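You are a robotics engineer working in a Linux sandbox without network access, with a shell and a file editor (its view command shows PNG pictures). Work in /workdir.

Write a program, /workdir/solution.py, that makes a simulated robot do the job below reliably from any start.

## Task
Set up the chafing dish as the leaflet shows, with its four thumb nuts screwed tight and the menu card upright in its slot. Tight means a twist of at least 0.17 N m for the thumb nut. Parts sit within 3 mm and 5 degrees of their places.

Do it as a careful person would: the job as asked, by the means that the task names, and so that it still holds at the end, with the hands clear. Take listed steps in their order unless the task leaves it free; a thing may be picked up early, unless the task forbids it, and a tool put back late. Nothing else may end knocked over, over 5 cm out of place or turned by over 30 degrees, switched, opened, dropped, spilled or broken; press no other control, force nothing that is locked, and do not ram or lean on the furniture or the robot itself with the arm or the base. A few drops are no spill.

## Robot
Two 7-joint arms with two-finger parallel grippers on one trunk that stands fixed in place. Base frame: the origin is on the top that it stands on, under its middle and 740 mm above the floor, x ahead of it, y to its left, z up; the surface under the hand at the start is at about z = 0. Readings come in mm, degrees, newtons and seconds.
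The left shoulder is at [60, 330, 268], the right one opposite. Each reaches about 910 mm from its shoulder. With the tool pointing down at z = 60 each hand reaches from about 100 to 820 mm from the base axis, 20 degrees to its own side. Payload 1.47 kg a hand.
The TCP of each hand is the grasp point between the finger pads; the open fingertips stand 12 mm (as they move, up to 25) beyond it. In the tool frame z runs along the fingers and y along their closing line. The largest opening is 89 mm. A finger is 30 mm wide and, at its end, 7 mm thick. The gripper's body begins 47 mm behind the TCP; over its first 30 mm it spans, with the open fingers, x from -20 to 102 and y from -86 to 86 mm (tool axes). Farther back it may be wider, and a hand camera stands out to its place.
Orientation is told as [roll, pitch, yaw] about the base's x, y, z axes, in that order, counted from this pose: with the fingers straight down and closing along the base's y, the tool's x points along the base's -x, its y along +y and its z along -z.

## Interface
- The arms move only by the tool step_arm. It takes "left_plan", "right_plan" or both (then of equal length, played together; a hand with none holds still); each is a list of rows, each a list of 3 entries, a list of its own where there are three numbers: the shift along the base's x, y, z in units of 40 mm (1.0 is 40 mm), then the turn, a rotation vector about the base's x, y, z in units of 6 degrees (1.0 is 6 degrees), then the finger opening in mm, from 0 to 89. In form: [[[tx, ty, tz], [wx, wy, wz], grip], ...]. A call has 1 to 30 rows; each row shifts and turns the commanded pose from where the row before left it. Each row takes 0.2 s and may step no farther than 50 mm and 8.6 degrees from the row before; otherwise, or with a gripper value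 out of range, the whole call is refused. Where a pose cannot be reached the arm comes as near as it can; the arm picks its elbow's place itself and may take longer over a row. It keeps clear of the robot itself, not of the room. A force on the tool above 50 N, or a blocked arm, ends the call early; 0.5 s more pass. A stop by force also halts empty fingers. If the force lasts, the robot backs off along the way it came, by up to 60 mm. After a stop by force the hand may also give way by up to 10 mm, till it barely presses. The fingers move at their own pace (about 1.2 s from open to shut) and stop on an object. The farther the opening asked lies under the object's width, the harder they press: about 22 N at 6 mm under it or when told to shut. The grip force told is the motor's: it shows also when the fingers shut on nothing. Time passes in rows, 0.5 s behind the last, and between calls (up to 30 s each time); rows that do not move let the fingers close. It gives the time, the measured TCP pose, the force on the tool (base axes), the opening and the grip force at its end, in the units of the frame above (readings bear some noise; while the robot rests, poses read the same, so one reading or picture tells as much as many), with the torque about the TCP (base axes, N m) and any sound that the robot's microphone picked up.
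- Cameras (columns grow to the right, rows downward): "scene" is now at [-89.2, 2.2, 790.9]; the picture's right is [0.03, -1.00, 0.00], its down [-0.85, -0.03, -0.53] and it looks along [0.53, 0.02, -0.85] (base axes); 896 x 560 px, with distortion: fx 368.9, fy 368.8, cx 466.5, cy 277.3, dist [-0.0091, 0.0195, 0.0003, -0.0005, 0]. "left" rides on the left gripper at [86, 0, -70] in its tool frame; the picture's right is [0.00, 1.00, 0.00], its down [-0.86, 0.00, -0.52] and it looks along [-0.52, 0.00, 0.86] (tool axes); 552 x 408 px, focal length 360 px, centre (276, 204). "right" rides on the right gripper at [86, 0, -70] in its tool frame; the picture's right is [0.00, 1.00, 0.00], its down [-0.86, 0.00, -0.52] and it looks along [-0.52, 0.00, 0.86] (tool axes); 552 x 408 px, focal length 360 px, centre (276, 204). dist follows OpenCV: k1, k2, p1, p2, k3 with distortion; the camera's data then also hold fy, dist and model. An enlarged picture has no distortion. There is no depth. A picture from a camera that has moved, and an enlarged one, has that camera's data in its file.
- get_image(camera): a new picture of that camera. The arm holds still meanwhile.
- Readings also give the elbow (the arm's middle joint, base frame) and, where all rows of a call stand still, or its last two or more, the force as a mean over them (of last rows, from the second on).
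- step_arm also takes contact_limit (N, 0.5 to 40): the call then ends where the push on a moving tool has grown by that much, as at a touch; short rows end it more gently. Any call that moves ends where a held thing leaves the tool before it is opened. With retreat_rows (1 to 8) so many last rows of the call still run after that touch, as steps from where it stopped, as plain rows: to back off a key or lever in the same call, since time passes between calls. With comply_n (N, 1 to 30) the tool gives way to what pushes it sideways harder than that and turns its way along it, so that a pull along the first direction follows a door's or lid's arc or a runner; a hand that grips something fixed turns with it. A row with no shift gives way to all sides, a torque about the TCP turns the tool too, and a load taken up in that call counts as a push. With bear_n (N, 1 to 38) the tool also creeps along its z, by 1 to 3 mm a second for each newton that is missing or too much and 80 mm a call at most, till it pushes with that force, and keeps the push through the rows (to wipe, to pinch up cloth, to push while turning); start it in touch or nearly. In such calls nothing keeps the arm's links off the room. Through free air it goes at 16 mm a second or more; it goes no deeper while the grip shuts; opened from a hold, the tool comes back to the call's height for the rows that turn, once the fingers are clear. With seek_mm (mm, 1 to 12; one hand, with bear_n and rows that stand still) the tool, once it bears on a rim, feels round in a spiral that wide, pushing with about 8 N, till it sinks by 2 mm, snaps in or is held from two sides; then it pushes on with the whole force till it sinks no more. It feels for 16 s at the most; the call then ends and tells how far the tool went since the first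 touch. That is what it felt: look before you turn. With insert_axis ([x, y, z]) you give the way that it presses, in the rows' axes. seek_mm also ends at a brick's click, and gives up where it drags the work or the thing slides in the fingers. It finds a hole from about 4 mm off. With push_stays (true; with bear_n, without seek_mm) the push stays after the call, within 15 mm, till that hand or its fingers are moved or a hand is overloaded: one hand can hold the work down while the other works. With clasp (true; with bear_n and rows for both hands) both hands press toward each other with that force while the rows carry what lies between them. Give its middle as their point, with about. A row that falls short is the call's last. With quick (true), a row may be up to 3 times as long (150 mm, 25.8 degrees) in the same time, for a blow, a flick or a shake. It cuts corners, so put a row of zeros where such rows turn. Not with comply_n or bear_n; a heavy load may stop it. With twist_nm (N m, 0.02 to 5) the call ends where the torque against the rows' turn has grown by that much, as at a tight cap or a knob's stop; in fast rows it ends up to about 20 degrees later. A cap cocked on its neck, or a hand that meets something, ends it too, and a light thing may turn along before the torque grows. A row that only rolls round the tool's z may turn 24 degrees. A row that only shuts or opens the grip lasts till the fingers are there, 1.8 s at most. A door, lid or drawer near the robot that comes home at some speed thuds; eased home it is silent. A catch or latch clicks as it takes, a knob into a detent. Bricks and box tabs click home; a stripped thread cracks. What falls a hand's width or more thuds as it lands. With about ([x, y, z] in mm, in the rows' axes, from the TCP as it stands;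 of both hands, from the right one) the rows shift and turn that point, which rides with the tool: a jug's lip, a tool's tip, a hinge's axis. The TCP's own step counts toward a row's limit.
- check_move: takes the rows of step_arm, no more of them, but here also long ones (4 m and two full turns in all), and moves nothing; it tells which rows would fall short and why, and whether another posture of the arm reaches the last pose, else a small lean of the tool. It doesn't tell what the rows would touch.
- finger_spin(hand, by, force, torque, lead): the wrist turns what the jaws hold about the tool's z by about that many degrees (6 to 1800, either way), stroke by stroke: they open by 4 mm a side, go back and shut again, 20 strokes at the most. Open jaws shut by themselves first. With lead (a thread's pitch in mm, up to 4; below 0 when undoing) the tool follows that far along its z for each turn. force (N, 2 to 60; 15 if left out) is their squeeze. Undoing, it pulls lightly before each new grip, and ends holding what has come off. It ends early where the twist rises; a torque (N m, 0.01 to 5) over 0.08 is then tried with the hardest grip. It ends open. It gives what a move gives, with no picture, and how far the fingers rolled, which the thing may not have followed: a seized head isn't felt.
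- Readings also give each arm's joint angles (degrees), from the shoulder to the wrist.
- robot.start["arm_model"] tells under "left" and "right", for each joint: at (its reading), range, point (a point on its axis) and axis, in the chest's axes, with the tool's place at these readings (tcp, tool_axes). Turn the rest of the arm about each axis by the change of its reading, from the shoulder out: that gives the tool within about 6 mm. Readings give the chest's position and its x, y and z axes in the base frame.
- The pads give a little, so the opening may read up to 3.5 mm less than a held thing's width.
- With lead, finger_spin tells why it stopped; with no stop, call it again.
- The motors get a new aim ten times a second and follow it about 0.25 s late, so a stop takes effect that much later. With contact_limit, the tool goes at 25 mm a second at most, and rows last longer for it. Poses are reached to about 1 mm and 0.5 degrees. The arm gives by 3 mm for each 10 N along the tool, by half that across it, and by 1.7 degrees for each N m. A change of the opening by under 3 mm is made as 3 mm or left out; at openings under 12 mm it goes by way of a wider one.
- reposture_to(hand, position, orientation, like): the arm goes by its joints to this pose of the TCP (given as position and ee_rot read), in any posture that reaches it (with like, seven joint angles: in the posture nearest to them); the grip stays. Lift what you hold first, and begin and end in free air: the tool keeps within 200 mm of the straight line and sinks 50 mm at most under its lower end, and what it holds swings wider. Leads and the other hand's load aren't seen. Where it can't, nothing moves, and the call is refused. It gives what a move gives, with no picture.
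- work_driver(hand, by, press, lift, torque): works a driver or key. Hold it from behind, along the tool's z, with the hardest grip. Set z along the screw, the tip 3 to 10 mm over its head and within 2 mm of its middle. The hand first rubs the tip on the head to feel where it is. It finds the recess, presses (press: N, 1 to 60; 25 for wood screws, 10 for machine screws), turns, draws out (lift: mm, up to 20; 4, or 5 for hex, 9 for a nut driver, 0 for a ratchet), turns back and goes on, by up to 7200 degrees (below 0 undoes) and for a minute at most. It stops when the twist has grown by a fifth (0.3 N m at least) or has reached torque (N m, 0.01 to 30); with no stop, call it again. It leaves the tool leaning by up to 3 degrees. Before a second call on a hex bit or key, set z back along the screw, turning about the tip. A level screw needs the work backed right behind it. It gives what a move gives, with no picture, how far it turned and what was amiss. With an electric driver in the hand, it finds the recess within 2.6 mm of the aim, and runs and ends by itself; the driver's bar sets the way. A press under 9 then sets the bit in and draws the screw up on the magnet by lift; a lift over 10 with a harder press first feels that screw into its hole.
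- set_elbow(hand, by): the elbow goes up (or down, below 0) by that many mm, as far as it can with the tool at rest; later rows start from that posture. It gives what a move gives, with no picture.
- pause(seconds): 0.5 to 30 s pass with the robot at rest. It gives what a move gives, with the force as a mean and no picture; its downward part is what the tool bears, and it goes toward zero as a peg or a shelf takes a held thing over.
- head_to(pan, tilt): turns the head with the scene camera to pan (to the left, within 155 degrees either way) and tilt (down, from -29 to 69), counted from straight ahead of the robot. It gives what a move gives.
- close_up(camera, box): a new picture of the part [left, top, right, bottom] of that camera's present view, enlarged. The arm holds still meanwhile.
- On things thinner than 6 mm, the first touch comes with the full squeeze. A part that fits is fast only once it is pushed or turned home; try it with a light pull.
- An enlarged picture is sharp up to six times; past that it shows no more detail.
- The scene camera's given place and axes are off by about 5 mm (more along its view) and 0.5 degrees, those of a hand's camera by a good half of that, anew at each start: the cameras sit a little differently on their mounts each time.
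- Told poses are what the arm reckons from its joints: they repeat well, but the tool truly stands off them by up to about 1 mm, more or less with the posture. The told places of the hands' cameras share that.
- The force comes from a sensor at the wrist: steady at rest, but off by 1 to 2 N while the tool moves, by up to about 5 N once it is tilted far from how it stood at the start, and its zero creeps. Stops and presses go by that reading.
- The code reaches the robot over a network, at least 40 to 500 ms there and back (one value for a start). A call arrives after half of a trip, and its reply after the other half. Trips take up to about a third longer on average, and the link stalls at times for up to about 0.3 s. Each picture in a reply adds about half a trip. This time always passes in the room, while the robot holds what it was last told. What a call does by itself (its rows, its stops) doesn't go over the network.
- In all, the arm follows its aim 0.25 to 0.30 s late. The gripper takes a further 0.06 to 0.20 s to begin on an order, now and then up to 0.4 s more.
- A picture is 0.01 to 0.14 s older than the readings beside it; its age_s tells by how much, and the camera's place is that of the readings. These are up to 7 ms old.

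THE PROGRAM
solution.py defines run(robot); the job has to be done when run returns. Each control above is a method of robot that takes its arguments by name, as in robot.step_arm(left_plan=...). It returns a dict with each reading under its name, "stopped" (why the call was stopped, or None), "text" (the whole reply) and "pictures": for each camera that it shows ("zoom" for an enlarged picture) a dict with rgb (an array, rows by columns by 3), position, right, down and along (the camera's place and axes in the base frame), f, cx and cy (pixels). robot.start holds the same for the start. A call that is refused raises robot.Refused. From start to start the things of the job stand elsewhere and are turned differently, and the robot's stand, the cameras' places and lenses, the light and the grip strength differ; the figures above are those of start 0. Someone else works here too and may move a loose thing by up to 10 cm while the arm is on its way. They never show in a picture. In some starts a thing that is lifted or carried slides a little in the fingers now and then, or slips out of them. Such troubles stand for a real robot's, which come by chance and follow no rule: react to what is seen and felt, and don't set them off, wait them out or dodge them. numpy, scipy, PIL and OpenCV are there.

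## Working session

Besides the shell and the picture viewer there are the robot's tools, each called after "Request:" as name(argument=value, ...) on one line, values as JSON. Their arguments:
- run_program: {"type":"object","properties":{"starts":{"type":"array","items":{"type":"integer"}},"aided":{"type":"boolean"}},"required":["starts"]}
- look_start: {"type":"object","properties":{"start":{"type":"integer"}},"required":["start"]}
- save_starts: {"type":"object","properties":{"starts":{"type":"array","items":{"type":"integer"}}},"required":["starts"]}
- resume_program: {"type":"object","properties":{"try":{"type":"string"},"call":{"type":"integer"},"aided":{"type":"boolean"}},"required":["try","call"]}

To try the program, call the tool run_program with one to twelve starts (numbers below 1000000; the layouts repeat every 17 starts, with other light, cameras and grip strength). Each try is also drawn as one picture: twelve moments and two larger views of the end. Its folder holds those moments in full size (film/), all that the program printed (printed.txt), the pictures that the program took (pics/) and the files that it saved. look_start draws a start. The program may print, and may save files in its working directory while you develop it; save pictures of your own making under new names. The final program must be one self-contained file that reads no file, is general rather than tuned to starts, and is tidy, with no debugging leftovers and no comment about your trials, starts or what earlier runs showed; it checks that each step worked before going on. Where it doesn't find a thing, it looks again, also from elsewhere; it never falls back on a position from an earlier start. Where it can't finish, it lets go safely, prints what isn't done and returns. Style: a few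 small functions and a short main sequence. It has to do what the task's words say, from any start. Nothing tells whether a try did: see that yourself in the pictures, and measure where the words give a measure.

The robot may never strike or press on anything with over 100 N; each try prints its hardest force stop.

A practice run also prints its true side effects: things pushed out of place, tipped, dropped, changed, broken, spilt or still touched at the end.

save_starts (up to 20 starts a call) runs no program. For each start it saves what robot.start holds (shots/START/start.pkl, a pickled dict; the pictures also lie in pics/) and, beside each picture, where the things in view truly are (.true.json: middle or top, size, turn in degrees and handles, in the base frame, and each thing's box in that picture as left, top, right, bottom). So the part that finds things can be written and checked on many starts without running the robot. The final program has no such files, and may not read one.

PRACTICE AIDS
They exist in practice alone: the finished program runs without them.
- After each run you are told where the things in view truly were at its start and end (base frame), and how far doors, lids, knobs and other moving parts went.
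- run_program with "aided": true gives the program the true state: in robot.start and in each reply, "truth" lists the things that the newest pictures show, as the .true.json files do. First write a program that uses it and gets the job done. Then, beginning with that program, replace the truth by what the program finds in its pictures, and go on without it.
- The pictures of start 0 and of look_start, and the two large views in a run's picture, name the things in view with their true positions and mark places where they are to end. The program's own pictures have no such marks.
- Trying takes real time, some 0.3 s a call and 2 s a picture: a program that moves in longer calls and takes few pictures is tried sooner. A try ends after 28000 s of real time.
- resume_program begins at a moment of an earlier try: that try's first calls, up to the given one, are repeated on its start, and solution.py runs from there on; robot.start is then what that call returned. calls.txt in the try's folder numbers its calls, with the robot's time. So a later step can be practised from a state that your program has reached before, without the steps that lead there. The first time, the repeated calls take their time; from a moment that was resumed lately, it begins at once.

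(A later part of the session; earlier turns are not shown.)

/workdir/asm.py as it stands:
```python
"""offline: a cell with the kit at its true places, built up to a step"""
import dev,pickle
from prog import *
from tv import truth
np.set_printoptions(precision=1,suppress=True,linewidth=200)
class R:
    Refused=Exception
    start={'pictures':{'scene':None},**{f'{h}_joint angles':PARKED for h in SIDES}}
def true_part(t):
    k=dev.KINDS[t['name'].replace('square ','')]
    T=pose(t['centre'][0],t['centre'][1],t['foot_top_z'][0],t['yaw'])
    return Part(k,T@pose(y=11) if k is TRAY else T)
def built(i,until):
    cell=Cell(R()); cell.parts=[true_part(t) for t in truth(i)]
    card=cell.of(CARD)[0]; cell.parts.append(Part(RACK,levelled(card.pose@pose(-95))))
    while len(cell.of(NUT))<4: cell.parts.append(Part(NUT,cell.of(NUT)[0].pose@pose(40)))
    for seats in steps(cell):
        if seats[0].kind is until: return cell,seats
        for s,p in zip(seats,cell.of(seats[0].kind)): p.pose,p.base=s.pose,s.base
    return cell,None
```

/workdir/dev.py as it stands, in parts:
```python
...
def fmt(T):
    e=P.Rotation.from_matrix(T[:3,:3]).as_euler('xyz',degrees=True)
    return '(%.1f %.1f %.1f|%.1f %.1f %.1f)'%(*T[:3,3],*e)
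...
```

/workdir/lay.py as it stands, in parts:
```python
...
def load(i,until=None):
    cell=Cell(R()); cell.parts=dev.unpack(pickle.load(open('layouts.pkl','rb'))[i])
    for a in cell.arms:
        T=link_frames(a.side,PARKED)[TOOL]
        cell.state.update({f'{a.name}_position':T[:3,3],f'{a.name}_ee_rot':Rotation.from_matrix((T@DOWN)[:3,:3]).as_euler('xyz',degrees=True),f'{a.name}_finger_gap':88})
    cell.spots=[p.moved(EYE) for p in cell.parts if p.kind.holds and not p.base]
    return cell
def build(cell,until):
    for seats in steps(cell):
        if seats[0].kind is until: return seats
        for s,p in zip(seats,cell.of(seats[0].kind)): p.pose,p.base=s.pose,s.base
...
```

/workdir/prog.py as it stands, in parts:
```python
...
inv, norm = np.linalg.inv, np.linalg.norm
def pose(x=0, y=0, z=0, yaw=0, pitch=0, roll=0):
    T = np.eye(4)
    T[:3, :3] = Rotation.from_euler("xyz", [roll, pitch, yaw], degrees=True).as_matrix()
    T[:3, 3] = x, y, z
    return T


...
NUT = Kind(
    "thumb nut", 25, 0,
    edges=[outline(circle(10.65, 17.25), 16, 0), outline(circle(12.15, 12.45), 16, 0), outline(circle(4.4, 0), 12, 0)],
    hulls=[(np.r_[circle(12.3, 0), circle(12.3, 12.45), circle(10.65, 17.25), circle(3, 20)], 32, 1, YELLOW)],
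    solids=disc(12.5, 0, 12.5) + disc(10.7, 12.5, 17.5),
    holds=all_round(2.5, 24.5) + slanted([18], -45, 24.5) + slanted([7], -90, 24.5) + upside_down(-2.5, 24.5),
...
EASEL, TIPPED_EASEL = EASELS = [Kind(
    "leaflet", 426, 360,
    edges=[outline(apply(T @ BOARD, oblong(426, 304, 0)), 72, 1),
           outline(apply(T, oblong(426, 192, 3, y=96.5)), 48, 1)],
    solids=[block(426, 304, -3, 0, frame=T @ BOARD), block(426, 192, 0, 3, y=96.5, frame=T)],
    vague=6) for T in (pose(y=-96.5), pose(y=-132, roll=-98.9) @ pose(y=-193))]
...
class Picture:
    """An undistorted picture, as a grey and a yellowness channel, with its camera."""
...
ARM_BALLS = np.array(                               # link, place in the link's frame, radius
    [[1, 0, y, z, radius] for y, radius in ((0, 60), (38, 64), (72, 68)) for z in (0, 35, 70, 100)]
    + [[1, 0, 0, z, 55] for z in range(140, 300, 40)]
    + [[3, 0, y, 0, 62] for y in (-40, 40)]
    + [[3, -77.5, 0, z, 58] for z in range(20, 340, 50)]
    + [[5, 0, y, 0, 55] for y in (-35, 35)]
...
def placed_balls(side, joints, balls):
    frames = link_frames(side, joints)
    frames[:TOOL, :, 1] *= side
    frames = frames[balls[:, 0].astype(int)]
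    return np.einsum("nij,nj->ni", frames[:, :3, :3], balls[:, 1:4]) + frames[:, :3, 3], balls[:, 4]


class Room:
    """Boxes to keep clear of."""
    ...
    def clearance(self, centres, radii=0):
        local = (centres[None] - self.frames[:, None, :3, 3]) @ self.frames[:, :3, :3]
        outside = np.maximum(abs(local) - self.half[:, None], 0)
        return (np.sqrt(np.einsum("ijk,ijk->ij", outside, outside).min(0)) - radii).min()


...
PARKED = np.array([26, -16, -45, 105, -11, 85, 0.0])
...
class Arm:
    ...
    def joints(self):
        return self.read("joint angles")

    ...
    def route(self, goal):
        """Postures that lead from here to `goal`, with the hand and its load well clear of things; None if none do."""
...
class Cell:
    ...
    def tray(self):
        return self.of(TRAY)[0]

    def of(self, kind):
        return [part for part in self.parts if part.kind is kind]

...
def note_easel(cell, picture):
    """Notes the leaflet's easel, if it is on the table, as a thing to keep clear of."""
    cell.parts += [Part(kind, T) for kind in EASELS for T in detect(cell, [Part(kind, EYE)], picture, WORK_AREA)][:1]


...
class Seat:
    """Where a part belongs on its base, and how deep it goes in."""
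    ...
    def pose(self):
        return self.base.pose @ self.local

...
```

Request:
run_program(starts=[248,249,250,251,252,253,254,255,256,257,258,259])

```text
start 248: the program ran to its end; ended at 1754 s after 763 calls; force stops 0; side effects: none; picture: runs/047_start248/film.png
truly, at the start (base frame, mm): burner tray middle [573.0, -90.0, 17.0], turned 135.0 degrees; square leg middle [788.0, -50.0, 66.0], turned 142.0 degrees; square leg middle [749.0, -19.0, 66.0], turned 142.0 degrees; square leg middle [710.0, 12.0, 66.0], turned 142.0 degrees; square leg middle [671.0, 43.0, 66.0], turned 142.0 degrees; fuel can middle [432.0, 260.0, 21.0], turned 133.0 degrees; fuel can middle [358.0, 349.0, 21.0], turned 140.0 degrees; pan frame middle [903.0, -290.0, 6.0], turned 136.0 degrees; water pan middle [723.0, -409.0, 35.0], turned 135.0 degrees; food dish middle [298.0, -7.0, 32.0], turned -129.0 degrees; dish lid middle [406.0, 105.0, 16.0], turned -143.0 degrees; food dish middle [151.0, 120.0, 32.0], turned -151.0 degrees; dish lid middle [285.0, 237.0, 16.0], turned -141.0 degrees; menu card middle [596.0, 102.0, 33.0], turned 142.0 degrees; thumb nut middle [529.0, 200.0, 10.0], turned 146.0 degrees; thumb nut middle [487.0, 226.0, 10.0], turned 138.0 degrees
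truly, at the end (base frame, mm): burner tray middle [546.0, -116.0, 17.0], turned 135.0 degrees; square leg middle [399.0, -69.0, 73.0], turned 43.0 degrees; square leg middle [484.0, 16.0, 73.0], turned -137.0 degrees; square leg middle [592.0, -263.0, 73.0], turned 134.0 degrees; square leg middle [677.0, -179.0, 73.0], turned 134.0 degrees; fuel can middle [500.0, -85.0, 33.0], turned 132.0 degrees; fuel can middle [577.0, -163.0, 33.0], turned 155.0 degrees; pan frame middle [538.0, -125.0, 118.0], turned 135.0 degrees; water pan middle [538.0, -124.0, 116.0], turned 135.0 degrees; food dish middle [576.0, -162.0, 117.0], turned -45.0 degrees; dish lid middle [576.0, -162.0, 157.0], turned 135.0 degrees; food dish middle [501.0, -87.0, 117.0], turned 135.0 degrees; dish lid middle [501.0, -86.0, 157.0], turned 135.0 degrees; menu card middle [610.0, -52.0, 40.0], turned 135.0 degrees; thumb nut middle [484.0, 16.0, 134.0], turned 152.0 degrees; thumb nut middle [399.0, -69.0, 134.0], turned 132.0 degrees
Trying again: the pan frame has slipped
Trying again: the food dish is not where it should be

start 249: the program ran to its end; ended at 1465 s after 613 calls; force stops 0; side effects: none; picture: runs/047_start249/film.png
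truly, at the start (base frame, mm): burner tray middle [539.0, -98.0, 17.0], turned 134.0 degrees; square leg middle [747.0, -74.0, 66.0], turned 133.0 degrees; square leg middle [713.0, -37.0, 66.0], turned 133.0 degrees; square leg middle [679.0, 0.0, 66.0], turned 133.0 degrees; square leg middle [645.0, 37.0, 66.0], turned 133.0 degrees; fuel can middle [398.0, 247.0, 21.0], turned 144.0 degrees; fuel can middle [365.0, 353.0, 21.0], turned 134.0 degrees; pan frame middle [887.0, -310.0, 6.0], turned 131.0 degrees; water pan middle [716.0, -428.0, 35.0], turned 134.0 degrees; food dish middle [269.0, -7.0, 32.0], turned -131.0 degrees; dish lid middle [374.0, 101.0, 16.0], turned -146.0 degrees; food dish middle [131.0, 132.0, 32.0], turned -151.0 degrees; dish lid middle [248.0, 208.0, 16.0], turned -135.0 degrees; menu card middle [581.0, 107.0, 33.0], turned 133.0 degrees; thumb nut middle [529.0, 198.0, 10.0], turned 143.0 degrees; thumb nut middle [480.0, 239.0, 10.0], turned 127.0 degrees
truly, at the end (base frame, mm): burner tray middle [539.0, -98.0, 17.0], turned 134.0 degrees; square leg middle [393.0, -48.0, 73.0], turned 133.0 degrees; square leg middle [582.0, -246.0, 73.0], turned 131.0 degrees; square leg middle [480.0, 35.0, 73.0], turned 131.0 degrees; square leg middle [669.0, -163.0, 73.0], turned 131.0 degrees; fuel can middle [569.0, -145.0, 33.0], turned 143.0 degrees; fuel can middle [494.0, -66.0, 33.0], turned 133.0 degrees; pan frame middle [532.0, -106.0, 118.0], turned 134.0 degrees; water pan middle [716.0, -428.0, 35.0], turned 134.0 degrees; food dish middle [270.0, -5.0, 32.0], turned -131.0 degrees; dish lid middle [374.0, 101.0, 16.0], turned -146.0 degrees; food dish middle [131.0, 132.0, 32.0], turned -151.0 degrees; dish lid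 middle [248.0, 208.0, 16.0], turned -135.0 degrees; menu card middle [581.0, 107.0, 33.0], turned 132.0 degrees; thumb nut middle [480.0, 35.0, 134.0], turned 131.0 degrees; thumb nut middle [552.0, 60.0, 12.0], turned 132.0 degrees
Trying again: the pan frame has slipped
Trying again: the pan frame has slipped
Trying again: the thumb nut has slipped
Trying again: the thumb nut is not where it should be
Trying again: the thumb nut is not where it should be
Trying again: the thumb nut is not where it should be
Trying again: the thumb nut is not where it should be
Trying again: the thumb nut is not where it should be
Trying again: the thumb nut is not where it should be
Giving up: the thumb nut doesn't get into its place
Not in place: thumb nut, water pan, food dish, food dish, dish lid, dish lid, menu card

start 250: the program ran to its end; ended at 1743 s after 761 calls; force stops 0; side effects: none; picture: runs/047_start250/film.png
truly, at the start (base frame, mm): burner tray middle [530.0, -110.0, 17.0], turned 144.0 degrees; square leg middle [770.0, -49.0, 66.0], turned 136.0 degrees; square leg middle [735.0, -14.0, 66.0], turned 136.0 degrees; square leg middle [699.0, 21.0, 66.0], turned 136.0 degrees; square leg middle [663.0, 56.0, 66.0], turned 136.0 degrees; fuel can middle [432.0, 276.0, 21.0], turned 147.0 degrees; fuel can middle [347.0, 340.0, 21.0], turned 142.0 degrees; pan frame middle [894.0, -260.0, 6.0], turned 133.0 degrees; water pan middle [696.0, -395.0, 35.0], turned 130.0 degrees; food dish middle [272.0, 6.0, 32.0], turned -122.0 degrees; dish lid middle [396.0, 126.0, 16.0], turned -135.0 degrees; food dish middle [173.0, 154.0, 32.0], turned -130.0 degrees; dish lid middle [267.0, 251.0, 16.0], turned -133.0 degrees; menu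 card middle [595.0, 122.0, 33.0], turned 136.0 degrees; thumb nut middle [538.0, 188.0, 10.0], turned 155.0 degrees; thumb nut middle [484.0, 213.0, 10.0], turned 130.0 degrees
truly, at the end (base frame, mm): burner tray middle [530.0, -110.0, 17.0], turned 144.0 degrees; square leg middle [378.0, -87.0, 73.0], turned 52.0 degrees; square leg middle [670.0, -152.0, 73.0], turned 143.0 degrees; square leg middle [448.0, 10.0, 73.0], turned 143.0 degrees; square leg middle [599.0, -249.0, 73.0], turned 142.0 degrees; fuel can middle [569.0, -152.0, 33.0], turned 156.0 degrees; fuel can middle [480.0, -87.0, 33.0], turned 135.0 degrees; pan frame middle [525.0, -120.0, 118.0], turned 144.0 degrees; water pan middle [524.0, -118.0, 116.0], turned 144.0 degrees; food dish middle [568.0, -151.0, 117.0], turned 143.0 degrees; dish lid middle [568.0, -150.0, 157.0], turned 144.0 degrees; food dish middle [481.0, -86.0, 117.0], turned 144.0 degrees; dish lid middle [481.0, -88.0, 157.0], turned 144.0 degrees; menu card middle [583.0, -37.0, 40.0], turned 144.0 degrees; thumb nut middle [448.0, 10.0, 134.0], turned 139.0 degrees; thumb nut middle [378.0, -87.0, 134.0], turned 111.0 degrees
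Trying again: it can't be seen how the food dish lies in the fingers
Trying again: the food dish has slipped

start 251: the program ran to its end; ended at 1642 s after 745 calls; force stops 0; side effects: none; picture: runs/047_start251/film.png
truly, at the start (base frame, mm): burner tray middle [551.0, 93.0, 17.0], turned 84.0 degrees; square leg middle [711.0, -41.0, 66.0], turned 89.0 degrees; square leg middle [713.0, 9.0, 66.0], turned 89.0 degrees; square leg middle [714.0, 59.0, 66.0], turned 89.0 degrees; square leg middle [715.0, 109.0, 66.0], turned 89.0 degrees; fuel can middle [733.0, 433.0, 21.0], turned 87.0 degrees; fuel can middle [727.0, 565.0, 21.0], turned 87.0 degrees; pan frame middle [675.0, -245.0, 6.0], turned 90.0 degrees; water pan middle [467.0, -260.0, 35.0], turned 93.0 degrees; food dish middle [458.0, 351.0, 32.0], turned -175.0 degrees; dish lid middle [597.0, 359.0, 16.0], turned -171.0 degrees; food dish middle [353.0, 524.0, 32.0], turned 157.0 degrees; dish lid middle [605.0, 551.0, 16.0], turned -166.0 degrees; menu card middle [718.0, 204.0, 33.0], turned 89.0 degrees; thumb nut middle [756.0, 310.0, 10.0], turned 96.0 degrees; thumb nut middle [769.0, 371.0, 10.0], turned 101.0 degrees
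truly, at the end (base frame, mm): burner tray middle [511.0, 96.0, 17.0], turned 83.0 degrees; square leg middle [456.0, 240.0, 73.0], turned 81.0 degrees; square leg middle [424.0, -32.0, 73.0], turned 81.0 degrees; fuel can middle [507.0, 152.0, 33.0], turned 81.0 degrees; fuel can middle [494.0, 43.0, 33.0], turned 80.0 degrees; pan frame middle [500.0, 98.0, 118.0], turned 84.0 degrees; water pan middle [500.0, 98.0, 116.0], turned 84.0 degrees; food dish middle [495.0, 45.0, 117.0], turned -97.0 degrees; dish lid middle [495.0, 46.0, 157.0], turned -97.0 degrees; food dish middle [506.0, 151.0, 117.0], turned 83.0 degrees; dish lid middle [507.0, 151.0, 157.0], turned -96.0 degrees; menu card middle [601.0, 86.0, 40.0], turned 83.0 degrees; thumb nut middle [456.0, 240.0, 134.0], turned 81.0 degrees; thumb nut middle [424.0, -32.0, 134.0], turned 94.0 degrees; thumb nut middle [575.0, 227.0, 134.0], turned 79.0 degrees; thumb nut middle [544.0, -46.0, 134.0], turned 65.0 degrees
Trying again: it can't be seen how the pan frame lies in the fingers
Trying again: it can't be seen how the pan frame lies in the fingers
Trying again: the pan frame doesn't go in
Trying again: the water pan has slipped

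start 252: the program ran to its end; ended at 1544 s after 737 calls; force stops 0; side effects: none; picture: runs/047_start252/film.png
truly, at the start (base frame, mm): burner tray middle [537.0, -117.0, 17.0], turned 131.0 degrees; square leg middle [742.0, -69.0, 66.0], turned 128.0 degrees; square leg middle [711.0, -30.0, 66.0], turned 128.0 degrees; square leg middle [680.0, 10.0, 66.0], turned 128.0 degrees; square leg middle [650.0, 49.0, 66.0], turned 128.0 degrees; fuel can middle [422.0, 282.0, 21.0], turned 137.0 degrees; fuel can middle [344.0, 365.0, 21.0], turned 129.0 degrees; pan frame middle [900.0, -285.0, 6.0], turned 135.0 degrees; water pan middle [709.0, -410.0, 35.0], turned 142.0 degrees; food dish middle [317.0, 17.0, 32.0], turned -137.0 degrees; dish lid middle [385.0, 97.0, 16.0], turned -135.0 degrees; food dish middle [177.0, 133.0, 32.0], turned -130.0 degrees; dish lid middle [282.0, 240.0, 16.0], turned -126.0 degrees; menu card middle [591.0, 124.0, 33.0], turned 128.0 degrees; thumb nut middle [523.0, 189.0, 10.0], turned 137.0 degrees; thumb nut middle [505.0, 233.0, 10.0], turned 131.0 degrees
truly, at the end (base frame, mm): burner tray middle [537.0, -117.0, 17.0], turned 131.0 degrees; square leg middle [394.0, -60.0, 73.0], turned 128.0 degrees; square leg middle [485.0, 19.0, 73.0], turned 129.0 degrees; square leg middle [573.0, -267.0, 73.0], turned 40.0 degrees; square leg middle [664.0, -189.0, 73.0], turned 129.0 degrees; fuel can middle [565.0, -166.0, 33.0], turned 132.0 degrees; fuel can middle [493.0, -82.0, 33.0], turned 124.0 degrees; pan frame middle [528.0, -125.0, 118.0], turned 131.0 degrees; water pan middle [529.0, -125.0, 116.0], turned 131.0 degrees; food dish middle [495.0, -86.0, 117.0], turned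 -49.0 degrees; dish lid middle [495.0, -86.0, 157.0], turned 131.0 degrees; food dish middle [564.0, -165.0, 117.0], turned -48.0 degrees; dish lid middle [564.0, -165.0, 157.0], turned -49.0 degrees; menu card middle [607.0, -58.0, 40.0], turned 131.0 degrees; thumb nut middle [485.0, 19.0, 134.0], turned 118.0 degrees; thumb nut middle [394.0, -60.0, 134.0], turned 109.0 degrees
Trying again: the pan frame has slipped
Trying again: the pan frame has slipped

start 253: the program ran to its end; ended at 235 s after 95 calls; force stops 0; side effects: none; picture: runs/047_start253/film.png
truly, at the start (base frame, mm): burner tray middle [545.0, -101.0, 17.0], turned 133.0 degrees; square leg middle [782.0, -59.0, 66.0], turned 144.0 degrees; square leg middle [742.0, -30.0, 66.0], turned 144.0 degrees; square leg middle [701.0, -1.0, 66.0], turned 144.0 degrees; fuel can middle [427.0, 259.0, 21.0], turned 123.0 degrees; fuel can middle [362.0, 341.0, 21.0], turned 120.0 degrees; pan frame middle [872.0, -249.0, 6.0], turned 136.0 degrees; water pan middle [717.0, -405.0, 35.0], turned 127.0 degrees; food dish middle [294.0, 28.0, 32.0], turned -140.0 degrees; dish lid middle [386.0, 123.0, 16.0], turned -143.0 degrees; food dish middle [131.0, 147.0, 32.0], turned -111.0 degrees; dish lid middle [251.0, 241.0, 16.0], turned -143.0 degrees; menu card middle [585.0, 86.0, 32.0], turned 144.0 degrees; thumb nut middle [558.0, 186.0, 10.0], turned 126.0 degrees; thumb nut middle [498.0, 200.0, 10.0], turned 141.0 degrees; thumb nut middle [507.0, 134.0, 10.0], turned 103.0 degrees
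truly, at the end (base frame, mm): burner tray middle [545.0, -101.0, 17.0], turned 133.0 degrees; square leg middle [782.0, -59.0, 66.0], turned 144.0 degrees; square leg middle [742.0, -30.0, 66.0], turned 144.0 degrees; square leg middle [701.0, -1.0, 66.0], turned 144.0 degrees; fuel can middle [427.0, 259.0, 21.0], turned 123.0 degrees; fuel can middle [362.0, 341.0, 21.0], turned 120.0 degrees; pan frame middle [872.0, -249.0, 6.0], turned 136.0 degrees; water pan middle [717.0, -405.0, 35.0], turned 127.0 degrees; food dish middle [294.0, 28.0, 32.0], turned -140.0 degrees; dish lid middle [386.0, 123.0, 16.0], turned -143.0 degrees; food dish middle [131.0, 147.0, 32.0], turned -111.0 degrees; dish lid middle [251.0, 241.0, 16.0], turned -143.0 degrees; menu card middle [585.0, 86.0, 32.0], turned 144.0 degrees; thumb nut middle [558.0, 186.0, 10.0], turned 126.0 degrees; thumb nut middle [498.0, 200.0, 10.0], turned 141.0 degrees; thumb nut middle [507.0, 134.0, 10.0], turned 103.0 degrees
Giving up: the cameras can't be calibrated on the burner tray
Not in place: fuel can, leg, pan frame, thumb nut, water pan, food dish, dish lid, menu card

start 254: the program ran to its end; ended at 1704 s after 796 calls; force stops 0; side effects: none; picture: runs/047_start254/film.png
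truly, at the start (base frame, mm): burner tray middle [549.0, -81.0, 17.0], turned 140.0 degrees; square leg middle [789.0, -56.0, 66.0], turned 137.0 degrees; square leg middle [753.0, -22.0, 66.0], turned 137.0 degrees; square leg middle [716.0, 13.0, 66.0], turned 137.0 degrees; square leg middle [679.0, 47.0, 66.0], turned 137.0 degrees; fuel can middle [434.0, 281.0, 21.0], turned 145.0 degrees; fuel can middle [319.0, 341.0, 21.0], turned 140.0 degrees; pan frame middle [903.0, -270.0, 6.0], turned 133.0 degrees; water pan middle [710.0, -404.0, 35.0], turned 133.0 degrees; food dish middle [298.0, 32.0, 32.0], turned -131.0 degrees; dish lid middle [388.0, 115.0, 16.0], turned -135.0 degrees; food dish middle [122.0, 143.0, 32.0], turned -116.0 degrees; dish lid middle [237.0, 267.0, 16.0], turned -145.0 degrees; menu card middle [610.0, 111.0, 33.0], turned 137.0 degrees; thumb nut middle [533.0, 192.0, 10.0], turned 161.0 degrees; thumb nut middle [488.0, 219.0, 10.0], turned 156.0 degrees
truly, at the end (base frame, mm): burner tray middle [549.0, -81.0, 17.0], turned 140.0 degrees; square leg middle [398.0, -47.0, 73.0], turned 48.0 degrees; square leg middle [476.0, 45.0, 73.0], turned -132.0 degrees; square leg middle [685.0, -133.0, 73.0], turned 138.0 degrees; square leg middle [607.0, -224.0, 73.0], turned 138.0 degrees; fuel can middle [584.0, -125.0, 33.0], turned 150.0 degrees; pan frame middle [542.0, -90.0, 118.0], turned 140.0 degrees; water pan middle [543.0, -90.0, 116.0], turned 140.0 degrees; food dish middle [583.0, -124.0, 117.0], turned 140.0 degrees; dish lid middle [582.0, -123.0, 157.0], turned 139.0 degrees; food dish middle [500.0, -55.0, 117.0], turned 139.0 degrees; dish lid middle [501.0, -55.0, 157.0], turned 140.0 degrees; menu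 card middle [608.0, -12.0, 40.0], turned 140.0 degrees; thumb nut middle [476.0, 45.0, 134.0], turned 158.0 degrees; thumb nut middle [398.0, -47.0, 134.0], turned 2.0 degrees; thumb nut middle [685.0, -133.0, 134.0], turned 118.0 degrees
Trying again: the thumb nut is not where it should be
Trying again: the thumb nut has slipped

start 255: the program ran to its end; ended at 1655 s after 674 calls; force stops 0; side effects: none; picture: runs/047_start255/film.png
truly, at the start (base frame, mm): burner tray middle [525.0, -119.0, 17.0], turned 138.0 degrees; square leg middle [771.0, -76.0, 66.0], turned 144.0 degrees; square leg middle [731.0, -46.0, 66.0], turned 144.0 degrees; square leg middle [690.0, -17.0, 66.0], turned 144.0 degrees; square leg middle [650.0, 12.0, 66.0], turned 144.0 degrees; fuel can middle [405.0, 251.0, 21.0], turned 129.0 degrees; fuel can middle [367.0, 343.0, 21.0], turned 127.0 degrees; pan frame middle [891.0, -307.0, 6.0], turned 139.0 degrees; water pan middle [684.0, -392.0, 35.0], turned 133.0 degrees; food dish middle [288.0, 21.0, 32.0], turned -149.0 degrees; dish lid middle [384.0, 120.0, 16.0], turned -129.0 degrees; food dish middle [148.0, 149.0, 32.0], turned -139.0 degrees; dish lid middle [268.0, 235.0, 16.0], turned -139.0 degrees; menu card middle [573.0, 68.0, 33.0], turned 144.0 degrees; thumb nut middle [526.0, 179.0, 10.0], turned 131.0 degrees; thumb nut middle [485.0, 224.0, 10.0], turned 153.0 degrees
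truly, at the end (base frame, mm): burner tray middle [524.0, -118.0, 17.0], turned 138.0 degrees; square leg middle [375.0, -80.0, 73.0], turned 46.0 degrees; square leg middle [455.0, 10.0, 73.0], turned 137.0 degrees; square leg middle [579.0, -263.0, 73.0], turned 136.0 degrees; fuel can middle [558.0, -164.0, 33.0], turned 132.0 degrees; fuel can middle [476.0, -90.0, 33.0], turned 130.0 degrees; pan frame middle [517.0, -125.0, 118.0], turned 138.0 degrees; water pan middle [516.0, -125.0, 116.0], turned 138.0 degrees; food dish middle [557.0, -160.0, 117.0], turned 138.0 degrees; dish lid middle [477.0, -90.0, 157.0], turned 139.0 degrees; food dish middle [476.0, -90.0, 117.0], turned -42.0 degrees; dish lid middle [558.0, -161.0, 157.0], turned 138.0 degrees; menu card middle [585.0, -50.0, 40.0], turned 138.0 degrees; thumb nut middle [455.0, 10.0, 134.0], turned 130.0 degrees; thumb nut middle [375.0, -80.0, 134.0], turned 145.0 degrees; thumb nut middle [579.0, -263.0, 134.0], turned 102.0 degrees

start 256: the program ran to its end; ended at 709 s after 408 calls; force stops 0; side effects: none; picture: runs/047_start256/film.png
truly, at the start (base frame, mm): burner tray middle [567.0, 108.0, 17.0], turned 88.0 degrees; square leg middle [734.0, -37.0, 66.0], turned 95.0 degrees; square leg middle [730.0, 13.0, 66.0], turned 95.0 degrees; square leg middle [726.0, 63.0, 66.0], turned 95.0 degrees; square leg middle [722.0, 113.0, 66.0], turned 95.0 degrees; fuel can middle [759.0, 442.0, 21.0], turned 99.0 degrees; pan frame middle [691.0, -251.0, 6.0], turned 90.0 degrees; water pan middle [481.0, -203.0, 35.0], turned 89.0 degrees; food dish middle [474.0, 360.0, 32.0], turned -167.0 degrees; dish lid middle [606.0, 357.0, 16.0], turned -180.0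 degrees; food dish middle [416.0, 528.0, 32.0], turned -175.0 degrees; dish lid middle [587.0, 541.0, 16.0], turned -169.0 degrees; menu card middle [714.0, 208.0, 33.0], turned 95.0 degrees; thumb nut middle [761.0, 310.0, 10.0], turned 80.0 degrees; thumb nut middle [686.0, 419.0, 10.0], turned 79.0 degrees; thumb nut middle [712.0, 319.0, 10.0], turned 99.0 degrees
truly, at the end (base frame, mm): burner tray middle [529.0, 110.0, 17.0], turned 88.0 degrees; square leg middle [454.0, -24.0, 73.0], turned 88.0 degrees; square leg middle [463.0, 250.0, 73.0], turned 178.0 degrees; square leg middle [574.0, -28.0, 73.0], turned 88.0 degrees; square leg middle [583.0, 246.0, 73.0], turned 88.0 degrees; fuel can middle [517.0, 55.0, 33.0], turned 98.0 degrees; fuel can middle [520.0, 165.0, 33.0], turned 82.0 degrees; pan frame middle [518.0, 111.0, 118.0], turned 88.0 degrees; water pan middle [481.0, -203.0, 35.0], turned 89.0 degrees; food dish middle [474.0, 360.0, 32.0], turned -167.0 degrees; dish lid middle [606.0, 357.0, 16.0], turned -180.0 degrees; food dish middle [416.0, 528.0, 32.0], turned -175.0 degrees; dish lid middle [587.0, 541.0, 16.0], turned -169.0 degrees; menu card middle [714.0, 208.0, 33.0], turned 95.0 degrees; thumb nut middle [761.0, 310.0, 10.0], turned 80.0 degrees; thumb nut middle [686.0, 419.0, 10.0], turned 79.0 degrees
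Trying again: the pan frame has slipped
Trying again: the pan frame has slipped
Trying again: the left arm has no free path
Trying again: the left arm has no free path
Trying again: the left arm has no free path
Trying again: the left arm has no free path
Trying again: the left arm has no free path
Trying again: the left arm has no free path
Trying again: the left arm has no free path
Giving up: the thumb nut doesn't get into its place
Not in place: thumb nut, thumb nut, thumb nut, thumb nut, water pan, food dish, food dish, dish lid, dish lid, menu card

start 257: the program ran to its end; ended at 2209 s after 915 calls; force stops 0; side effects: none; picture: runs/047_start257/film.png
truly, at the start (base frame, mm): burner tray middle [522.0, -91.0, 17.0], turned 134.0 degrees; square leg middle [757.0, -60.0, 66.0], turned 140.0 degrees; square leg middle [718.0, -28.0, 66.0], turned 141.0 degrees; square leg middle [707.0, 5.0, 62.0], turned 141.0 degrees; square leg middle [657.0, 22.0, 63.0], turned 141.0 degrees; fuel can middle [434.0, 264.0, 21.0], turned 153.0 degrees; fuel can middle [378.0, 324.0, 21.0], turned 136.0 degrees; pan frame middle [909.0, -268.0, 6.0], turned 134.0 degrees; water pan middle [695.0, -391.0, 35.0], turned 143.0 degrees; food dish middle [282.0, 28.0, 32.0], turned -136.0 degrees; dish lid middle [371.0, 109.0, 16.0], turned -140.0 degrees; food dish middle [146.0, 154.0, 32.0], turned -145.0 degrees; dish lid middle [263.0, 255.0, 16.0], turned -125.0 degrees; menu card middle [568.0, 99.0, 32.0], turned 141.0 degrees; thumb nut middle [527.0, 177.0, 10.0], turned 139.0 degrees; thumb nut middle [487.0, 220.0, 10.0], turned 125.0 degrees
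truly, at the end (base frame, mm): burner tray middle [494.0, -118.0, 17.0], turned 135.0 degrees; square leg middle [347.0, -70.0, 73.0], turned -137.0 degrees; square leg middle [433.0, 13.0, 73.0], turned 133.0 degrees; square leg middle [540.0, -266.0, 73.0], turned 133.0 degrees; square leg middle [625.0, -181.0, 73.0], turned 133.0 degrees; fuel can middle [525.0, -166.0, 33.0], turned 153.0 degrees; fuel can middle [447.0, -87.0, 33.0], turned 135.0 degrees; pan frame middle [487.0, -127.0, 118.0], turned 135.0 degrees; water pan middle [487.0, -127.0, 116.0], turned 135.0 degrees; food dish middle [524.0, -164.0, 117.0], turned 135.0 degrees; dish lid middle [523.0, -165.0, 157.0], turned 136.0 degrees; food dish middle [450.0, -88.0, 117.0], turned -46.0 degrees; dish lid middle [450.0, -89.0, 157.0], turned -45.0 degrees; menu card middle [558.0, -54.0, 40.0], turned 135.0 degrees; thumb nut middle [433.0, 13.0, 134.0], turned 135.0 degrees; thumb nut middle [347.0, -70.0, 134.0], turned 122.0 degrees
Trying again: the leg is not where it should be
Trying again: the pan frame has slipped
Trying again: the pan frame has slipped
Trying again: the pan frame has slipped
Trying again: the water pan has prised the fingers apart and needs a new grip
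Trying again: the water pan has prised the fingers apart and needs a new grip
Trying again: the water pan has prised the fingers apart and needs a new grip

start 258: the program ran to its end; ended at 1771 s after 784 calls; force stops 0; side effects: none; picture: runs/047_start258/film.png
truly, at the start (base frame, mm): burner tray middle [524.0, -118.0, 17.0], turned 132.0 degrees; square leg middle [739.0, -83.0, 66.0], turned 141.0 degrees; square leg middle [701.0, -52.0, 66.0], turned 141.0 degrees; square leg middle [662.0, -20.0, 66.0], turned 141.0 degrees; square leg middle [623.0, 11.0, 66.0], turned 141.0 degrees; fuel can middle [443.0, 268.0, 21.0], turned 149.0 degrees; fuel can middle [330.0, 352.0, 21.0], turned 117.0 degrees; pan frame middle [858.0, -268.0, 6.0], turned 139.0 degrees; water pan middle [692.0, -432.0, 35.0], turned 134.0 degrees; food dish middle [269.0, -11.0, 32.0], turned -120.0 degrees; dish lid middle [375.0, 93.0, 16.0], turned -138.0 degrees; food dish middle [144.0, 151.0, 32.0], turned -154.0 degrees; dish lid middle [272.0, 240.0, 16.0], turned -137.0 degrees; menu card middle [549.0, 71.0, 33.0], turned 141.0 degrees; thumb nut middle [551.0, 193.0, 10.0], turned 144.0 degrees; thumb nut middle [511.0, 217.0, 10.0], turned 124.0 degrees
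truly, at the end (base frame, mm): burner tray middle [495.0, -145.0, 17.0], turned 132.0 degrees; square leg middle [350.0, -91.0, 73.0], turned 41.0 degrees; square leg middle [623.0, -214.0, 73.0], turned 130.0 degrees; square leg middle [534.0, -295.0, 73.0], turned 130.0 degrees; square leg middle [440.0, -11.0, 73.0], turned 130.0 degrees; fuel can middle [524.0, -193.0, 33.0], turned 146.0 degrees; fuel can middle [449.0, -111.0, 33.0], turned 114.0 degrees; pan frame middle [486.0, -152.0, 118.0], turned 133.0 degrees; water pan middle [488.0, -152.0, 116.0], turned 133.0 degrees; food dish middle [522.0, -192.0, 117.0], turned -48.0 degrees; dish lid middle [523.0, -191.0, 157.0], turned 132.0 degrees; food dish middle [452.0, -114.0, 117.0], turned 133.0 degrees; dish lid middle [452.0, -113.0, 157.0], turned 132.0 degrees; menu card middle [562.0, -84.0, 40.0], turned 132.0 degrees; thumb nut middle [440.0, -11.0, 134.0], turned 131.0 degrees; thumb nut middle [350.0, -91.0, 134.0], turned 123.0 degrees
Trying again: the right arm has no free path

start 259: the program ran to its end; ended at 1894 s after 788 calls; force stops 0; side effects: none; picture: runs/047_start259/film.png
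truly, at the start (base frame, mm): burner tray middle [556.0, -86.0, 17.0], turned 139.0 degrees; square leg middle [755.0, -72.0, 66.0], turned 135.0 degrees; square leg middle [720.0, -36.0, 66.0], turned 135.0 degrees; square leg middle [685.0, -1.0, 66.0], turned 135.0 degrees; square leg middle [650.0, 35.0, 66.0], turned 135.0 degrees; fuel can middle [424.0, 253.0, 21.0], turned 137.0 degrees; fuel can middle [337.0, 365.0, 21.0], turned 148.0 degrees; pan frame middle [880.0, -277.0, 6.0], turned 135.0 degrees; water pan middle [709.0, -426.0, 35.0], turned 141.0 degrees; food dish middle [285.0, 22.0, 32.0], turned -144.0 degrees; dish lid middle [386.0, 113.0, 16.0], turned -130.0 degrees; food dish middle [117.0, 115.0, 32.0], turned -96.0 degrees; dish lid middle [248.0, 247.0, 16.0], turned -131.0 degrees; menu card middle [583.0, 102.0, 33.0], turned 135.0 degrees; thumb nut middle [544.0, 198.0, 10.0], turned 143.0 degrees; thumb nut middle [486.0, 217.0, 10.0], turned 132.0 degrees
truly, at the end (base frame, mm): burner tray middle [531.0, -115.0, 17.0], turned 139.0 degrees; square leg middle [381.0, -79.0, 73.0], turned 47.0 degrees; square leg middle [667.0, -168.0, 73.0], turned 138.0 degrees; square leg middle [459.0, 12.0, 73.0], turned 138.0 degrees; square leg middle [589.0, -258.0, 73.0], turned 138.0 degrees; fuel can middle [566.0, -160.0, 33.0], turned 156.0 degrees; pan frame middle [525.0, -124.0, 118.0], turned 140.0 degrees; water pan middle [523.0, -124.0, 116.0], turned 139.0 degrees; food dish middle [563.0, -158.0, 117.0], turned 139.0 degrees; dish lid middle [565.0, -158.0, 157.0], turned 139.0 degrees; food dish middle [483.0, -89.0, 117.0], turned 140.0 degrees; dish lid middle [483.0, -90.0, 157.0], turned 139.0 degrees; menu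 card middle [591.0, -46.0, 40.0], turned 139.0 degrees; thumb nut middle [459.0, 12.0, 134.0], turned 136.0 degrees; thumb nut middle [381.0, -79.0, 134.0], turned 94.0 degrees; thumb nut middle [589.0, -258.0, 134.0], turned 147.0 degrees
Trying again: the pan frame has slipped
```

```bash
cd /workdir && export OMP_NUM_THREADS=1 && cat pp.py; python pp.py 047_start256 360 408; tail -5 runs/047_start256/calls.txt; ls runs/047_start256
```

```text
"""pp.py RUN A B: list calls with camera; pp.py RUN m n1 n2..: montage of a pure run's pictures"""
import sys,glob,os,json,cv2,numpy as np
run=sys.argv[1]; calls=[l.split() for l in open(f'runs/{run}/calls.txt')]; pc=[int(c[0]) for c in calls if c[-1] in('close_up','get_image')]
fs=sorted((f for f in glob.glob(f'runs/{run}/pics/*.png') if '/000_' not in f),key=lambda f:int(os.path.basename(f).split('_')[0])); F=dict(zip(pc,fs))
if sys.argv[2]=='m':
    ims=[]; h=int(os.environ.get('H',340))
    for a in sys.argv[3:]:
        im=cv2.imread(F[int(a)]); im=cv2.resize(im,(im.shape[1]*h//im.shape[0],h),interpolation=cv2.INTER_AREA); cv2.putText(im,a,(4,16),0,.6,(0,255,255),2); ims.append(im)
    n=int(os.environ.get('N',3)); rows=[np.hstack(ims[i:i+n]) for i in range(0,len(ims),n)]; w=max(r.shape[1] for r in rows)
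    cv2.imwrite('v/a.png',np.vstack([np.pad(r,((0,0),(0,w-r.shape[1]),(0,0))) for r in rows]))
else:
    print(*[f"{c[0]}{'H' if json.load(open(F[int(c[0])][:-3]+'json'))['position'][2]>700 else 'P'}" if int(c[0]) in F else c[-1][0] for c in calls if int(sys.argv[2])<=int(c[0])<=int(sys.argv[3])])
360P s s 363P s r r 367P 368P 369H s r r 373P r 375P r r 378P r s 381P 382P 383H s s s s s s s s s r 394P 395H r s 398H 399H 400H 401H 402H 403H 404H 405H 406H 407H 408H
404 658.3 s close_up
405 670.9 s close_up
406 683.7 s close_up
407 696.4 s close_up
408 709.2 s close_up
calls.txt
film
film.png
pics
printed.txt
solution.py
```

View /workdir/runs/047_start256/film.png

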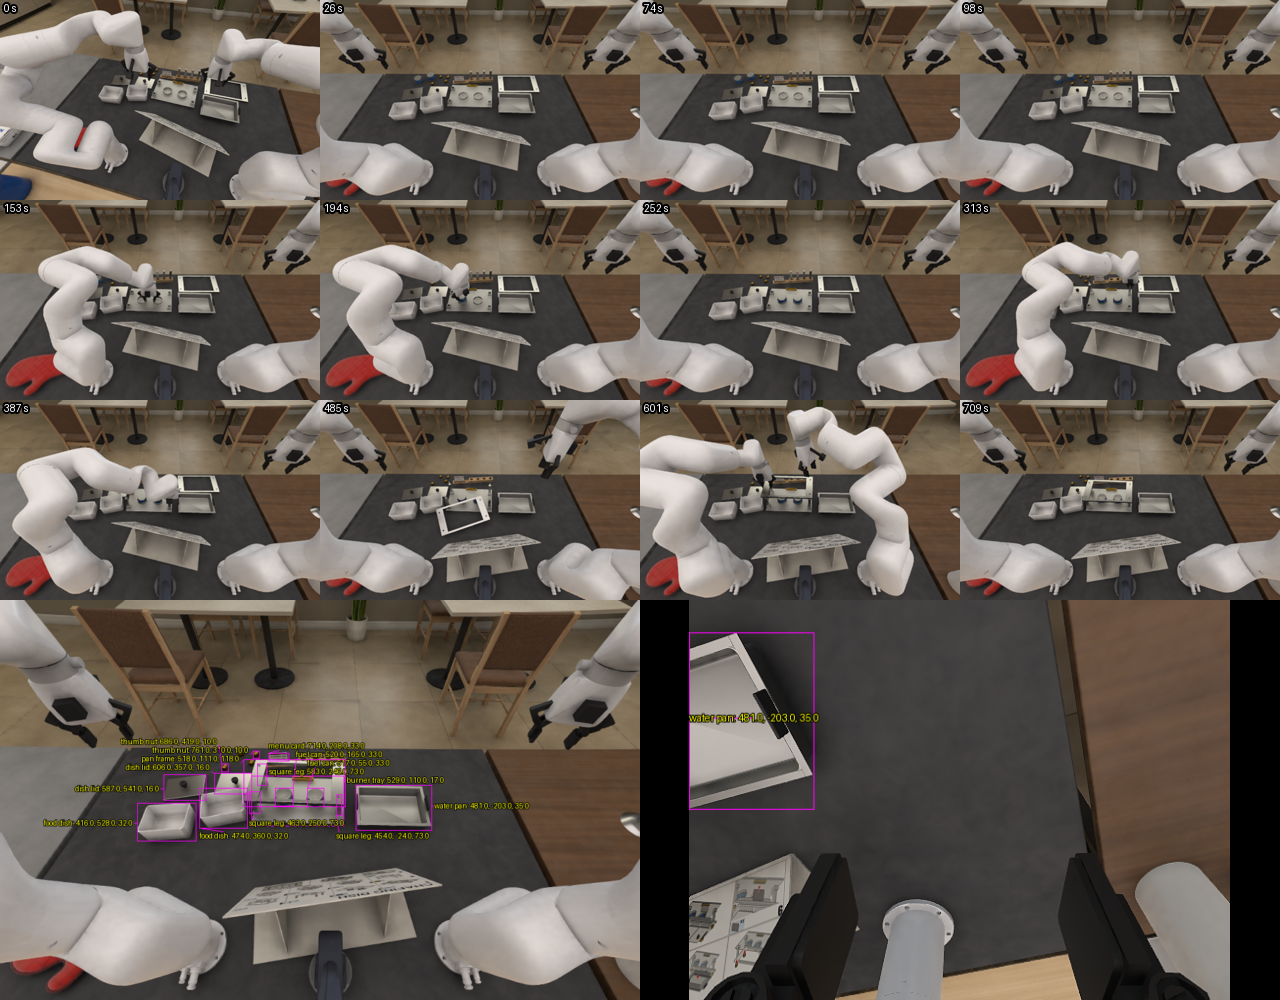

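```bash
cd /workdir && export OMP_NUM_THREADS=1 && cat > pl.py <<'E'
"""pictures of a pure run"""
import glob,os,json,cv2,numpy as np
import prog as P
def pics(run):
    calls=[l.split() for l in open(f'runs/{run}/calls.txt')]; pc=[int(c[0]) for c in calls if c[-1] in('close_up','get_image')]
    fs=sorted((f for f in glob.glob(f'runs/{run}/pics/*.png') if '/000_' not in f),key=lambda f:int(os.path.basename(f).split('_')[0])); return dict(zip(pc,fs))
def pic(run,n):
    f=pics(run)[n]; d=json.load(open(f[:-3]+'json')); d['rgb']=cv2.imread(f)[:,:,::-1].copy(); return P.Picture(d,P.EYE,[])
E
cat lay.py | head -30; grep -n "EASEL" -B1 -A8 src/b_parts.py | sed -n 1,70p; cat > t9.py <<'E'
import pl,lay,dev
from prog import *
cell=lay.load(1); p=pl.pic('047_start256',408)
cell.parts=[]
note_easel(cell,p); print([ (q.kind.name,dev.fmt(q.pose)) for q in cell.parts])
E
python t9.py; python pp.py 047_start256 240 360
```

```text
"""offline: every layout's parts at their true places, with the easel as seen"""
import dev,pickle,os
from prog import *
from tv import truth
from asm import R,true_part
def make(i):
    cell=Cell(R()); cell.parts=[true_part(t) for t in truth(i)]
    d=pickle.load(open(f'shots/{i}/start.pkl','rb'))['pictures']['scene']
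    K=np.array([[d['f'],0,d['cx']],[0,d.get('fy',d['f']),d['cy']],[0,0,1]]); K2=K.copy(); K2[1,1]=d['f']
    d=dict(d,rgb=cv2.undistort(d['rgb'],K,np.array(d.get('dist',[0,0,0,0.])),None,K2))
    pic=Picture(d); dev.SAVE[0]=False
    T=dev._detect(cell,[Part(TRAY,EYE)],pic,around(cell.tray.pose[:3,3],60),but=cell.parts)
    off=(cell.tray.pose-T[0])[:3,3] if T else np.zeros(3)
    EASEL=EASELS[i in(14,15)]; E=dev._detect(cell,[Part(EASEL,EYE)],pic,(100,700,-600,300),but=cell.parts)
    card=cell.of(CARD)[0]; cell.parts.append(Part(RACK,levelled(card.pose@pose(-95))))
    for p in cell.of(LEG)+[card]: p.base=cell.parts[-1]
    if E: cell.parts.append(Part(EASEL,shifted(E[0],*off)))
    print(i,off.round(),dev.fmt(cell.parts[-1].pose) if E else None,len(cell.of(NUT)),flush=True)
    return dev.pack(cell.parts)
def load(i,until=None):
    cell=Cell(R()); cell.parts=dev.unpack(pickle.load(open('layouts.pkl','rb'))[i])
    for a in cell.arms:
        T=link_frames(a.side,PARKED)[TOOL]
        cell.state.update({f'{a.name}_position':T[:3,3],f'{a.name}_ee_rot':Rotation.from_matrix((T@DOWN)[:3,:3]).as_euler('xyz',degrees=True),f'{a.name}_finger_gap':88})
    cell.spots=[p.moved(EYE) for p in cell.parts if p.kind.holds and not p.base]
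    return cell
def build(cell,until):
    for seats in steps(cell):
        if seats[0].kind is until: return seats
        for s,p in zip(seats,cell.of(seats[0].kind)): p.pose,p.base=s.pose,s.base
280-    twins=[pose(-150, yaw=180)])
281:EASEL, TIPPED_EASEL = EASELS = [Kind(
282-    "leaflet", 426, 360,
283-    edges=[outline(apply(T @ BOARD, oblong(426, 304, 0)), 72, 1),
284-           outline(apply(T, oblong(426, 192, 3, y=96.5)), 48, 1)],
285-    solids=[block(426, 304, -3, 0, frame=T @ BOARD), block(426, 192, 0, 3, y=96.5, frame=T)],
286-    vague=6) for T in (pose(y=-96.5), pose(y=-132, roll=-98.9) @ pose(y=-193))]
287-
288-IN_RACK = [Part(CARD, pose(95, 0, 5))] + [Part(LEG, pose(-50 * i, 0, 5)) for i in range(4)]
289-KIT = {TRAY: 1, RACK: 1, FRAME: 1, PAN: 1, DISH: 2, LID: 2, CAN: 2, NUT: 4}
[('leaflet', '(144.2 2.2 0.0|0.0 0.0 98.3)')]
240P s 242P s s 245P s r r r 250P 251P 252H s 254P 255P 256H s s s s s s s s s s s 268P 269H r s 272H r 274P r s 277P s 279P s s 282P s r r r r s s s r s 293H 294H 295H 296H 297H r 299P r 301P r r 304P r r s 308H r 310P r 312P r r 315P r r s 319H r r 322P r r 325P r 327P r s 330H r 332P r 334P r r 337P r r s 341H r 343P r 345P r r 348P r s 351H 352H 353H r 355P r s 358P s 360P
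```

```bash
cd /workdir && export OMP_NUM_THREADS=1 && N=3 H=280 python pp.py 047_start256 m 272 293 294 295 296 297; cat > t9.py <<'E'
import pl,lay,dev,time
from prog import *
cell=lay.load(1); cell.tray.pose=pose(518,110,0,88); seats=lay.build(cell,NUT)
e=cell.of(EASEL)[0]; print(dev.fmt(e.pose)); 
for x,y in ((144,2),(140,8),(148,-4)):
    e.pose=pose(x,y,0,98.3)
    seat=sorted(seats,key=lambda s:-norm(s.pose[:2,3]))[0]
    start = Seat(NUT, seat.base, seat.local @ pose(z=6), 3, 2.2)
    plan=dev._plan(cell,cell.of(NUT),start.pose,start.rise)
    arm=plan.arm; cell.state['left_joint angles']=PARKED; cell.state['right_joint angles']=PARKED
    room=Room(e.solids)
    print(arm.name,plan.cost,plan.joints.round(),arm.route(plan.joints))
    for q in np.linspace(PARKED,plan.joints,8):
        c,r=placed_balls(-1,q,ARM_BALLS); cl=[room.clearance(c[i:i+1],r[i]) for i in range(len(c))]; print(round(min(cl)),ARM_BALLS[np.argmin(cl)])
E
python t9.py
```

```text
Traceback (most recent call last):
  File "/workdir/t9.py", line 4, in <module>
    e=cell.of(EASEL)[0]; print(dev.fmt(e.pose));
      ~~~~~~~~~~~~~~^^^
IndexError: list index out of range
```

View /workdir/v/a.png

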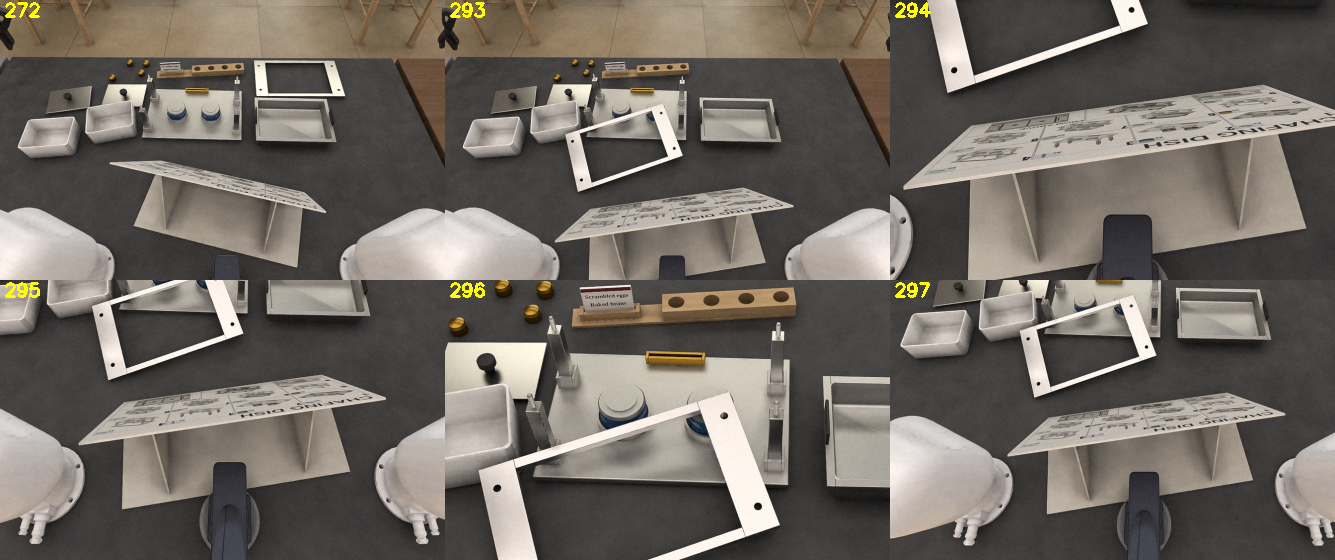

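```bash
cd /workdir && export OMP_NUM_THREADS=1 && sed -i 's/^e=cell.of(EASEL)\[0\].*/cell.parts=[p for p in cell.parts if p.kind not in EASELS]; e=Part(EASEL,EYE); cell.parts.append(e)/' t9.py && python t9.py; python - <<'E'
import lay,dev
from prog import *
for i in range(17): print(i,[(dev.fmt(p.pose),p.kind is EASEL) for p in lay.load(i).parts if p.kind in EASELS])
E
```

```text
left 46.29553321733493 [-56.  47.  60.  95. -45.  53.   6.] None
-1 [ 1.  0. 72.  0. 68.]
-10 [ 1.  0. 72.  0. 68.]
-14 [ 1.  0. 72.  0. 68.]
-13 [ 1.  0. 72.  0. 68.]
-5 [ 1.  0. 72.  0. 68.]
5 [ 1.  0. 72.  0. 68.]
18 [ 1.  0. 72.  0. 68.]
31 [ 1.  0. 72.  0. 68.]
left 49.59818700226016 [-56.  47.  60.  95. -45.  53.   6.] None
-8 [ 1.  0. 72.  0. 68.]
-17 [ 1.  0. 72.  0. 68.]
-20 [ 1.  0. 72.  0. 68.]
-17 [ 1.  0. 72.  0. 68.]
-9 [ 1.  0. 72.  0. 68.]
2 [ 1.  0. 72.  0. 68.]
15 [ 1.  0. 72.  0. 68.]
28 [ 1.  0. 72.  0. 68.]
left 41.83756289499499 [-46.  54.  60.  78. -47.  74.  65.] None
6 [ 1.  0. 72.  0. 68.]
-2 [ 1.  0. 72.  0. 68.]
-8 [ 1.  0. 72.  0. 68.]
-8 [ 1.  0. 72.  0. 68.]
-4 [ 1.  0. 72.  0. 68.]
3 [ 1.  0. 72.  0. 68.]
12 [ 1.  0. 72.  0. 68.]
24 [ 1.  0. 72.  0. 68.]
0 [('(355.0 -386.0 0.0|0.0 0.0 138.1)', True)]
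1 []
2 []
3 [('(268.9 -287.5 0.0|0.0 0.0 137.4)', True)]
4 [('(264.5 -282.7 0.0|0.0 0.0 128.1)', True)]
5 [('(215.7 -1.2 0.0|0.0 0.0 76.1)', True)]
6 [('(311.4 -338.2 0.0|0.0 0.0 132.2)', True)]
7 [('(320.1 -357.8 0.0|0.0 0.0 133.8)', True)]
8 [('(340.6 -345.8 0.0|0.0 0.0 135.9)', True)]
9 [('(385.6 -396.0 0.0|0.0 0.0 140.2)', True)]
10 [('(334.8 -360.2 0.0|0.0 0.0 133.3)', True)]
11 [('(359.0 -402.2 0.0|0.0 0.0 135.5)', True)]
12 [('(360.4 -377.0 0.0|0.0 0.0 135.4)', True)]
13 [('(247.7 -38.7 0.0|0.0 0.0 93.9)', True)]
14 [('(312.7 -260.8 0.0|0.0 0.0 137.2)', False)]
15 []
16 [('(273.8 -275.6 0.0|0.0 0.0 113.7)', True)]
```

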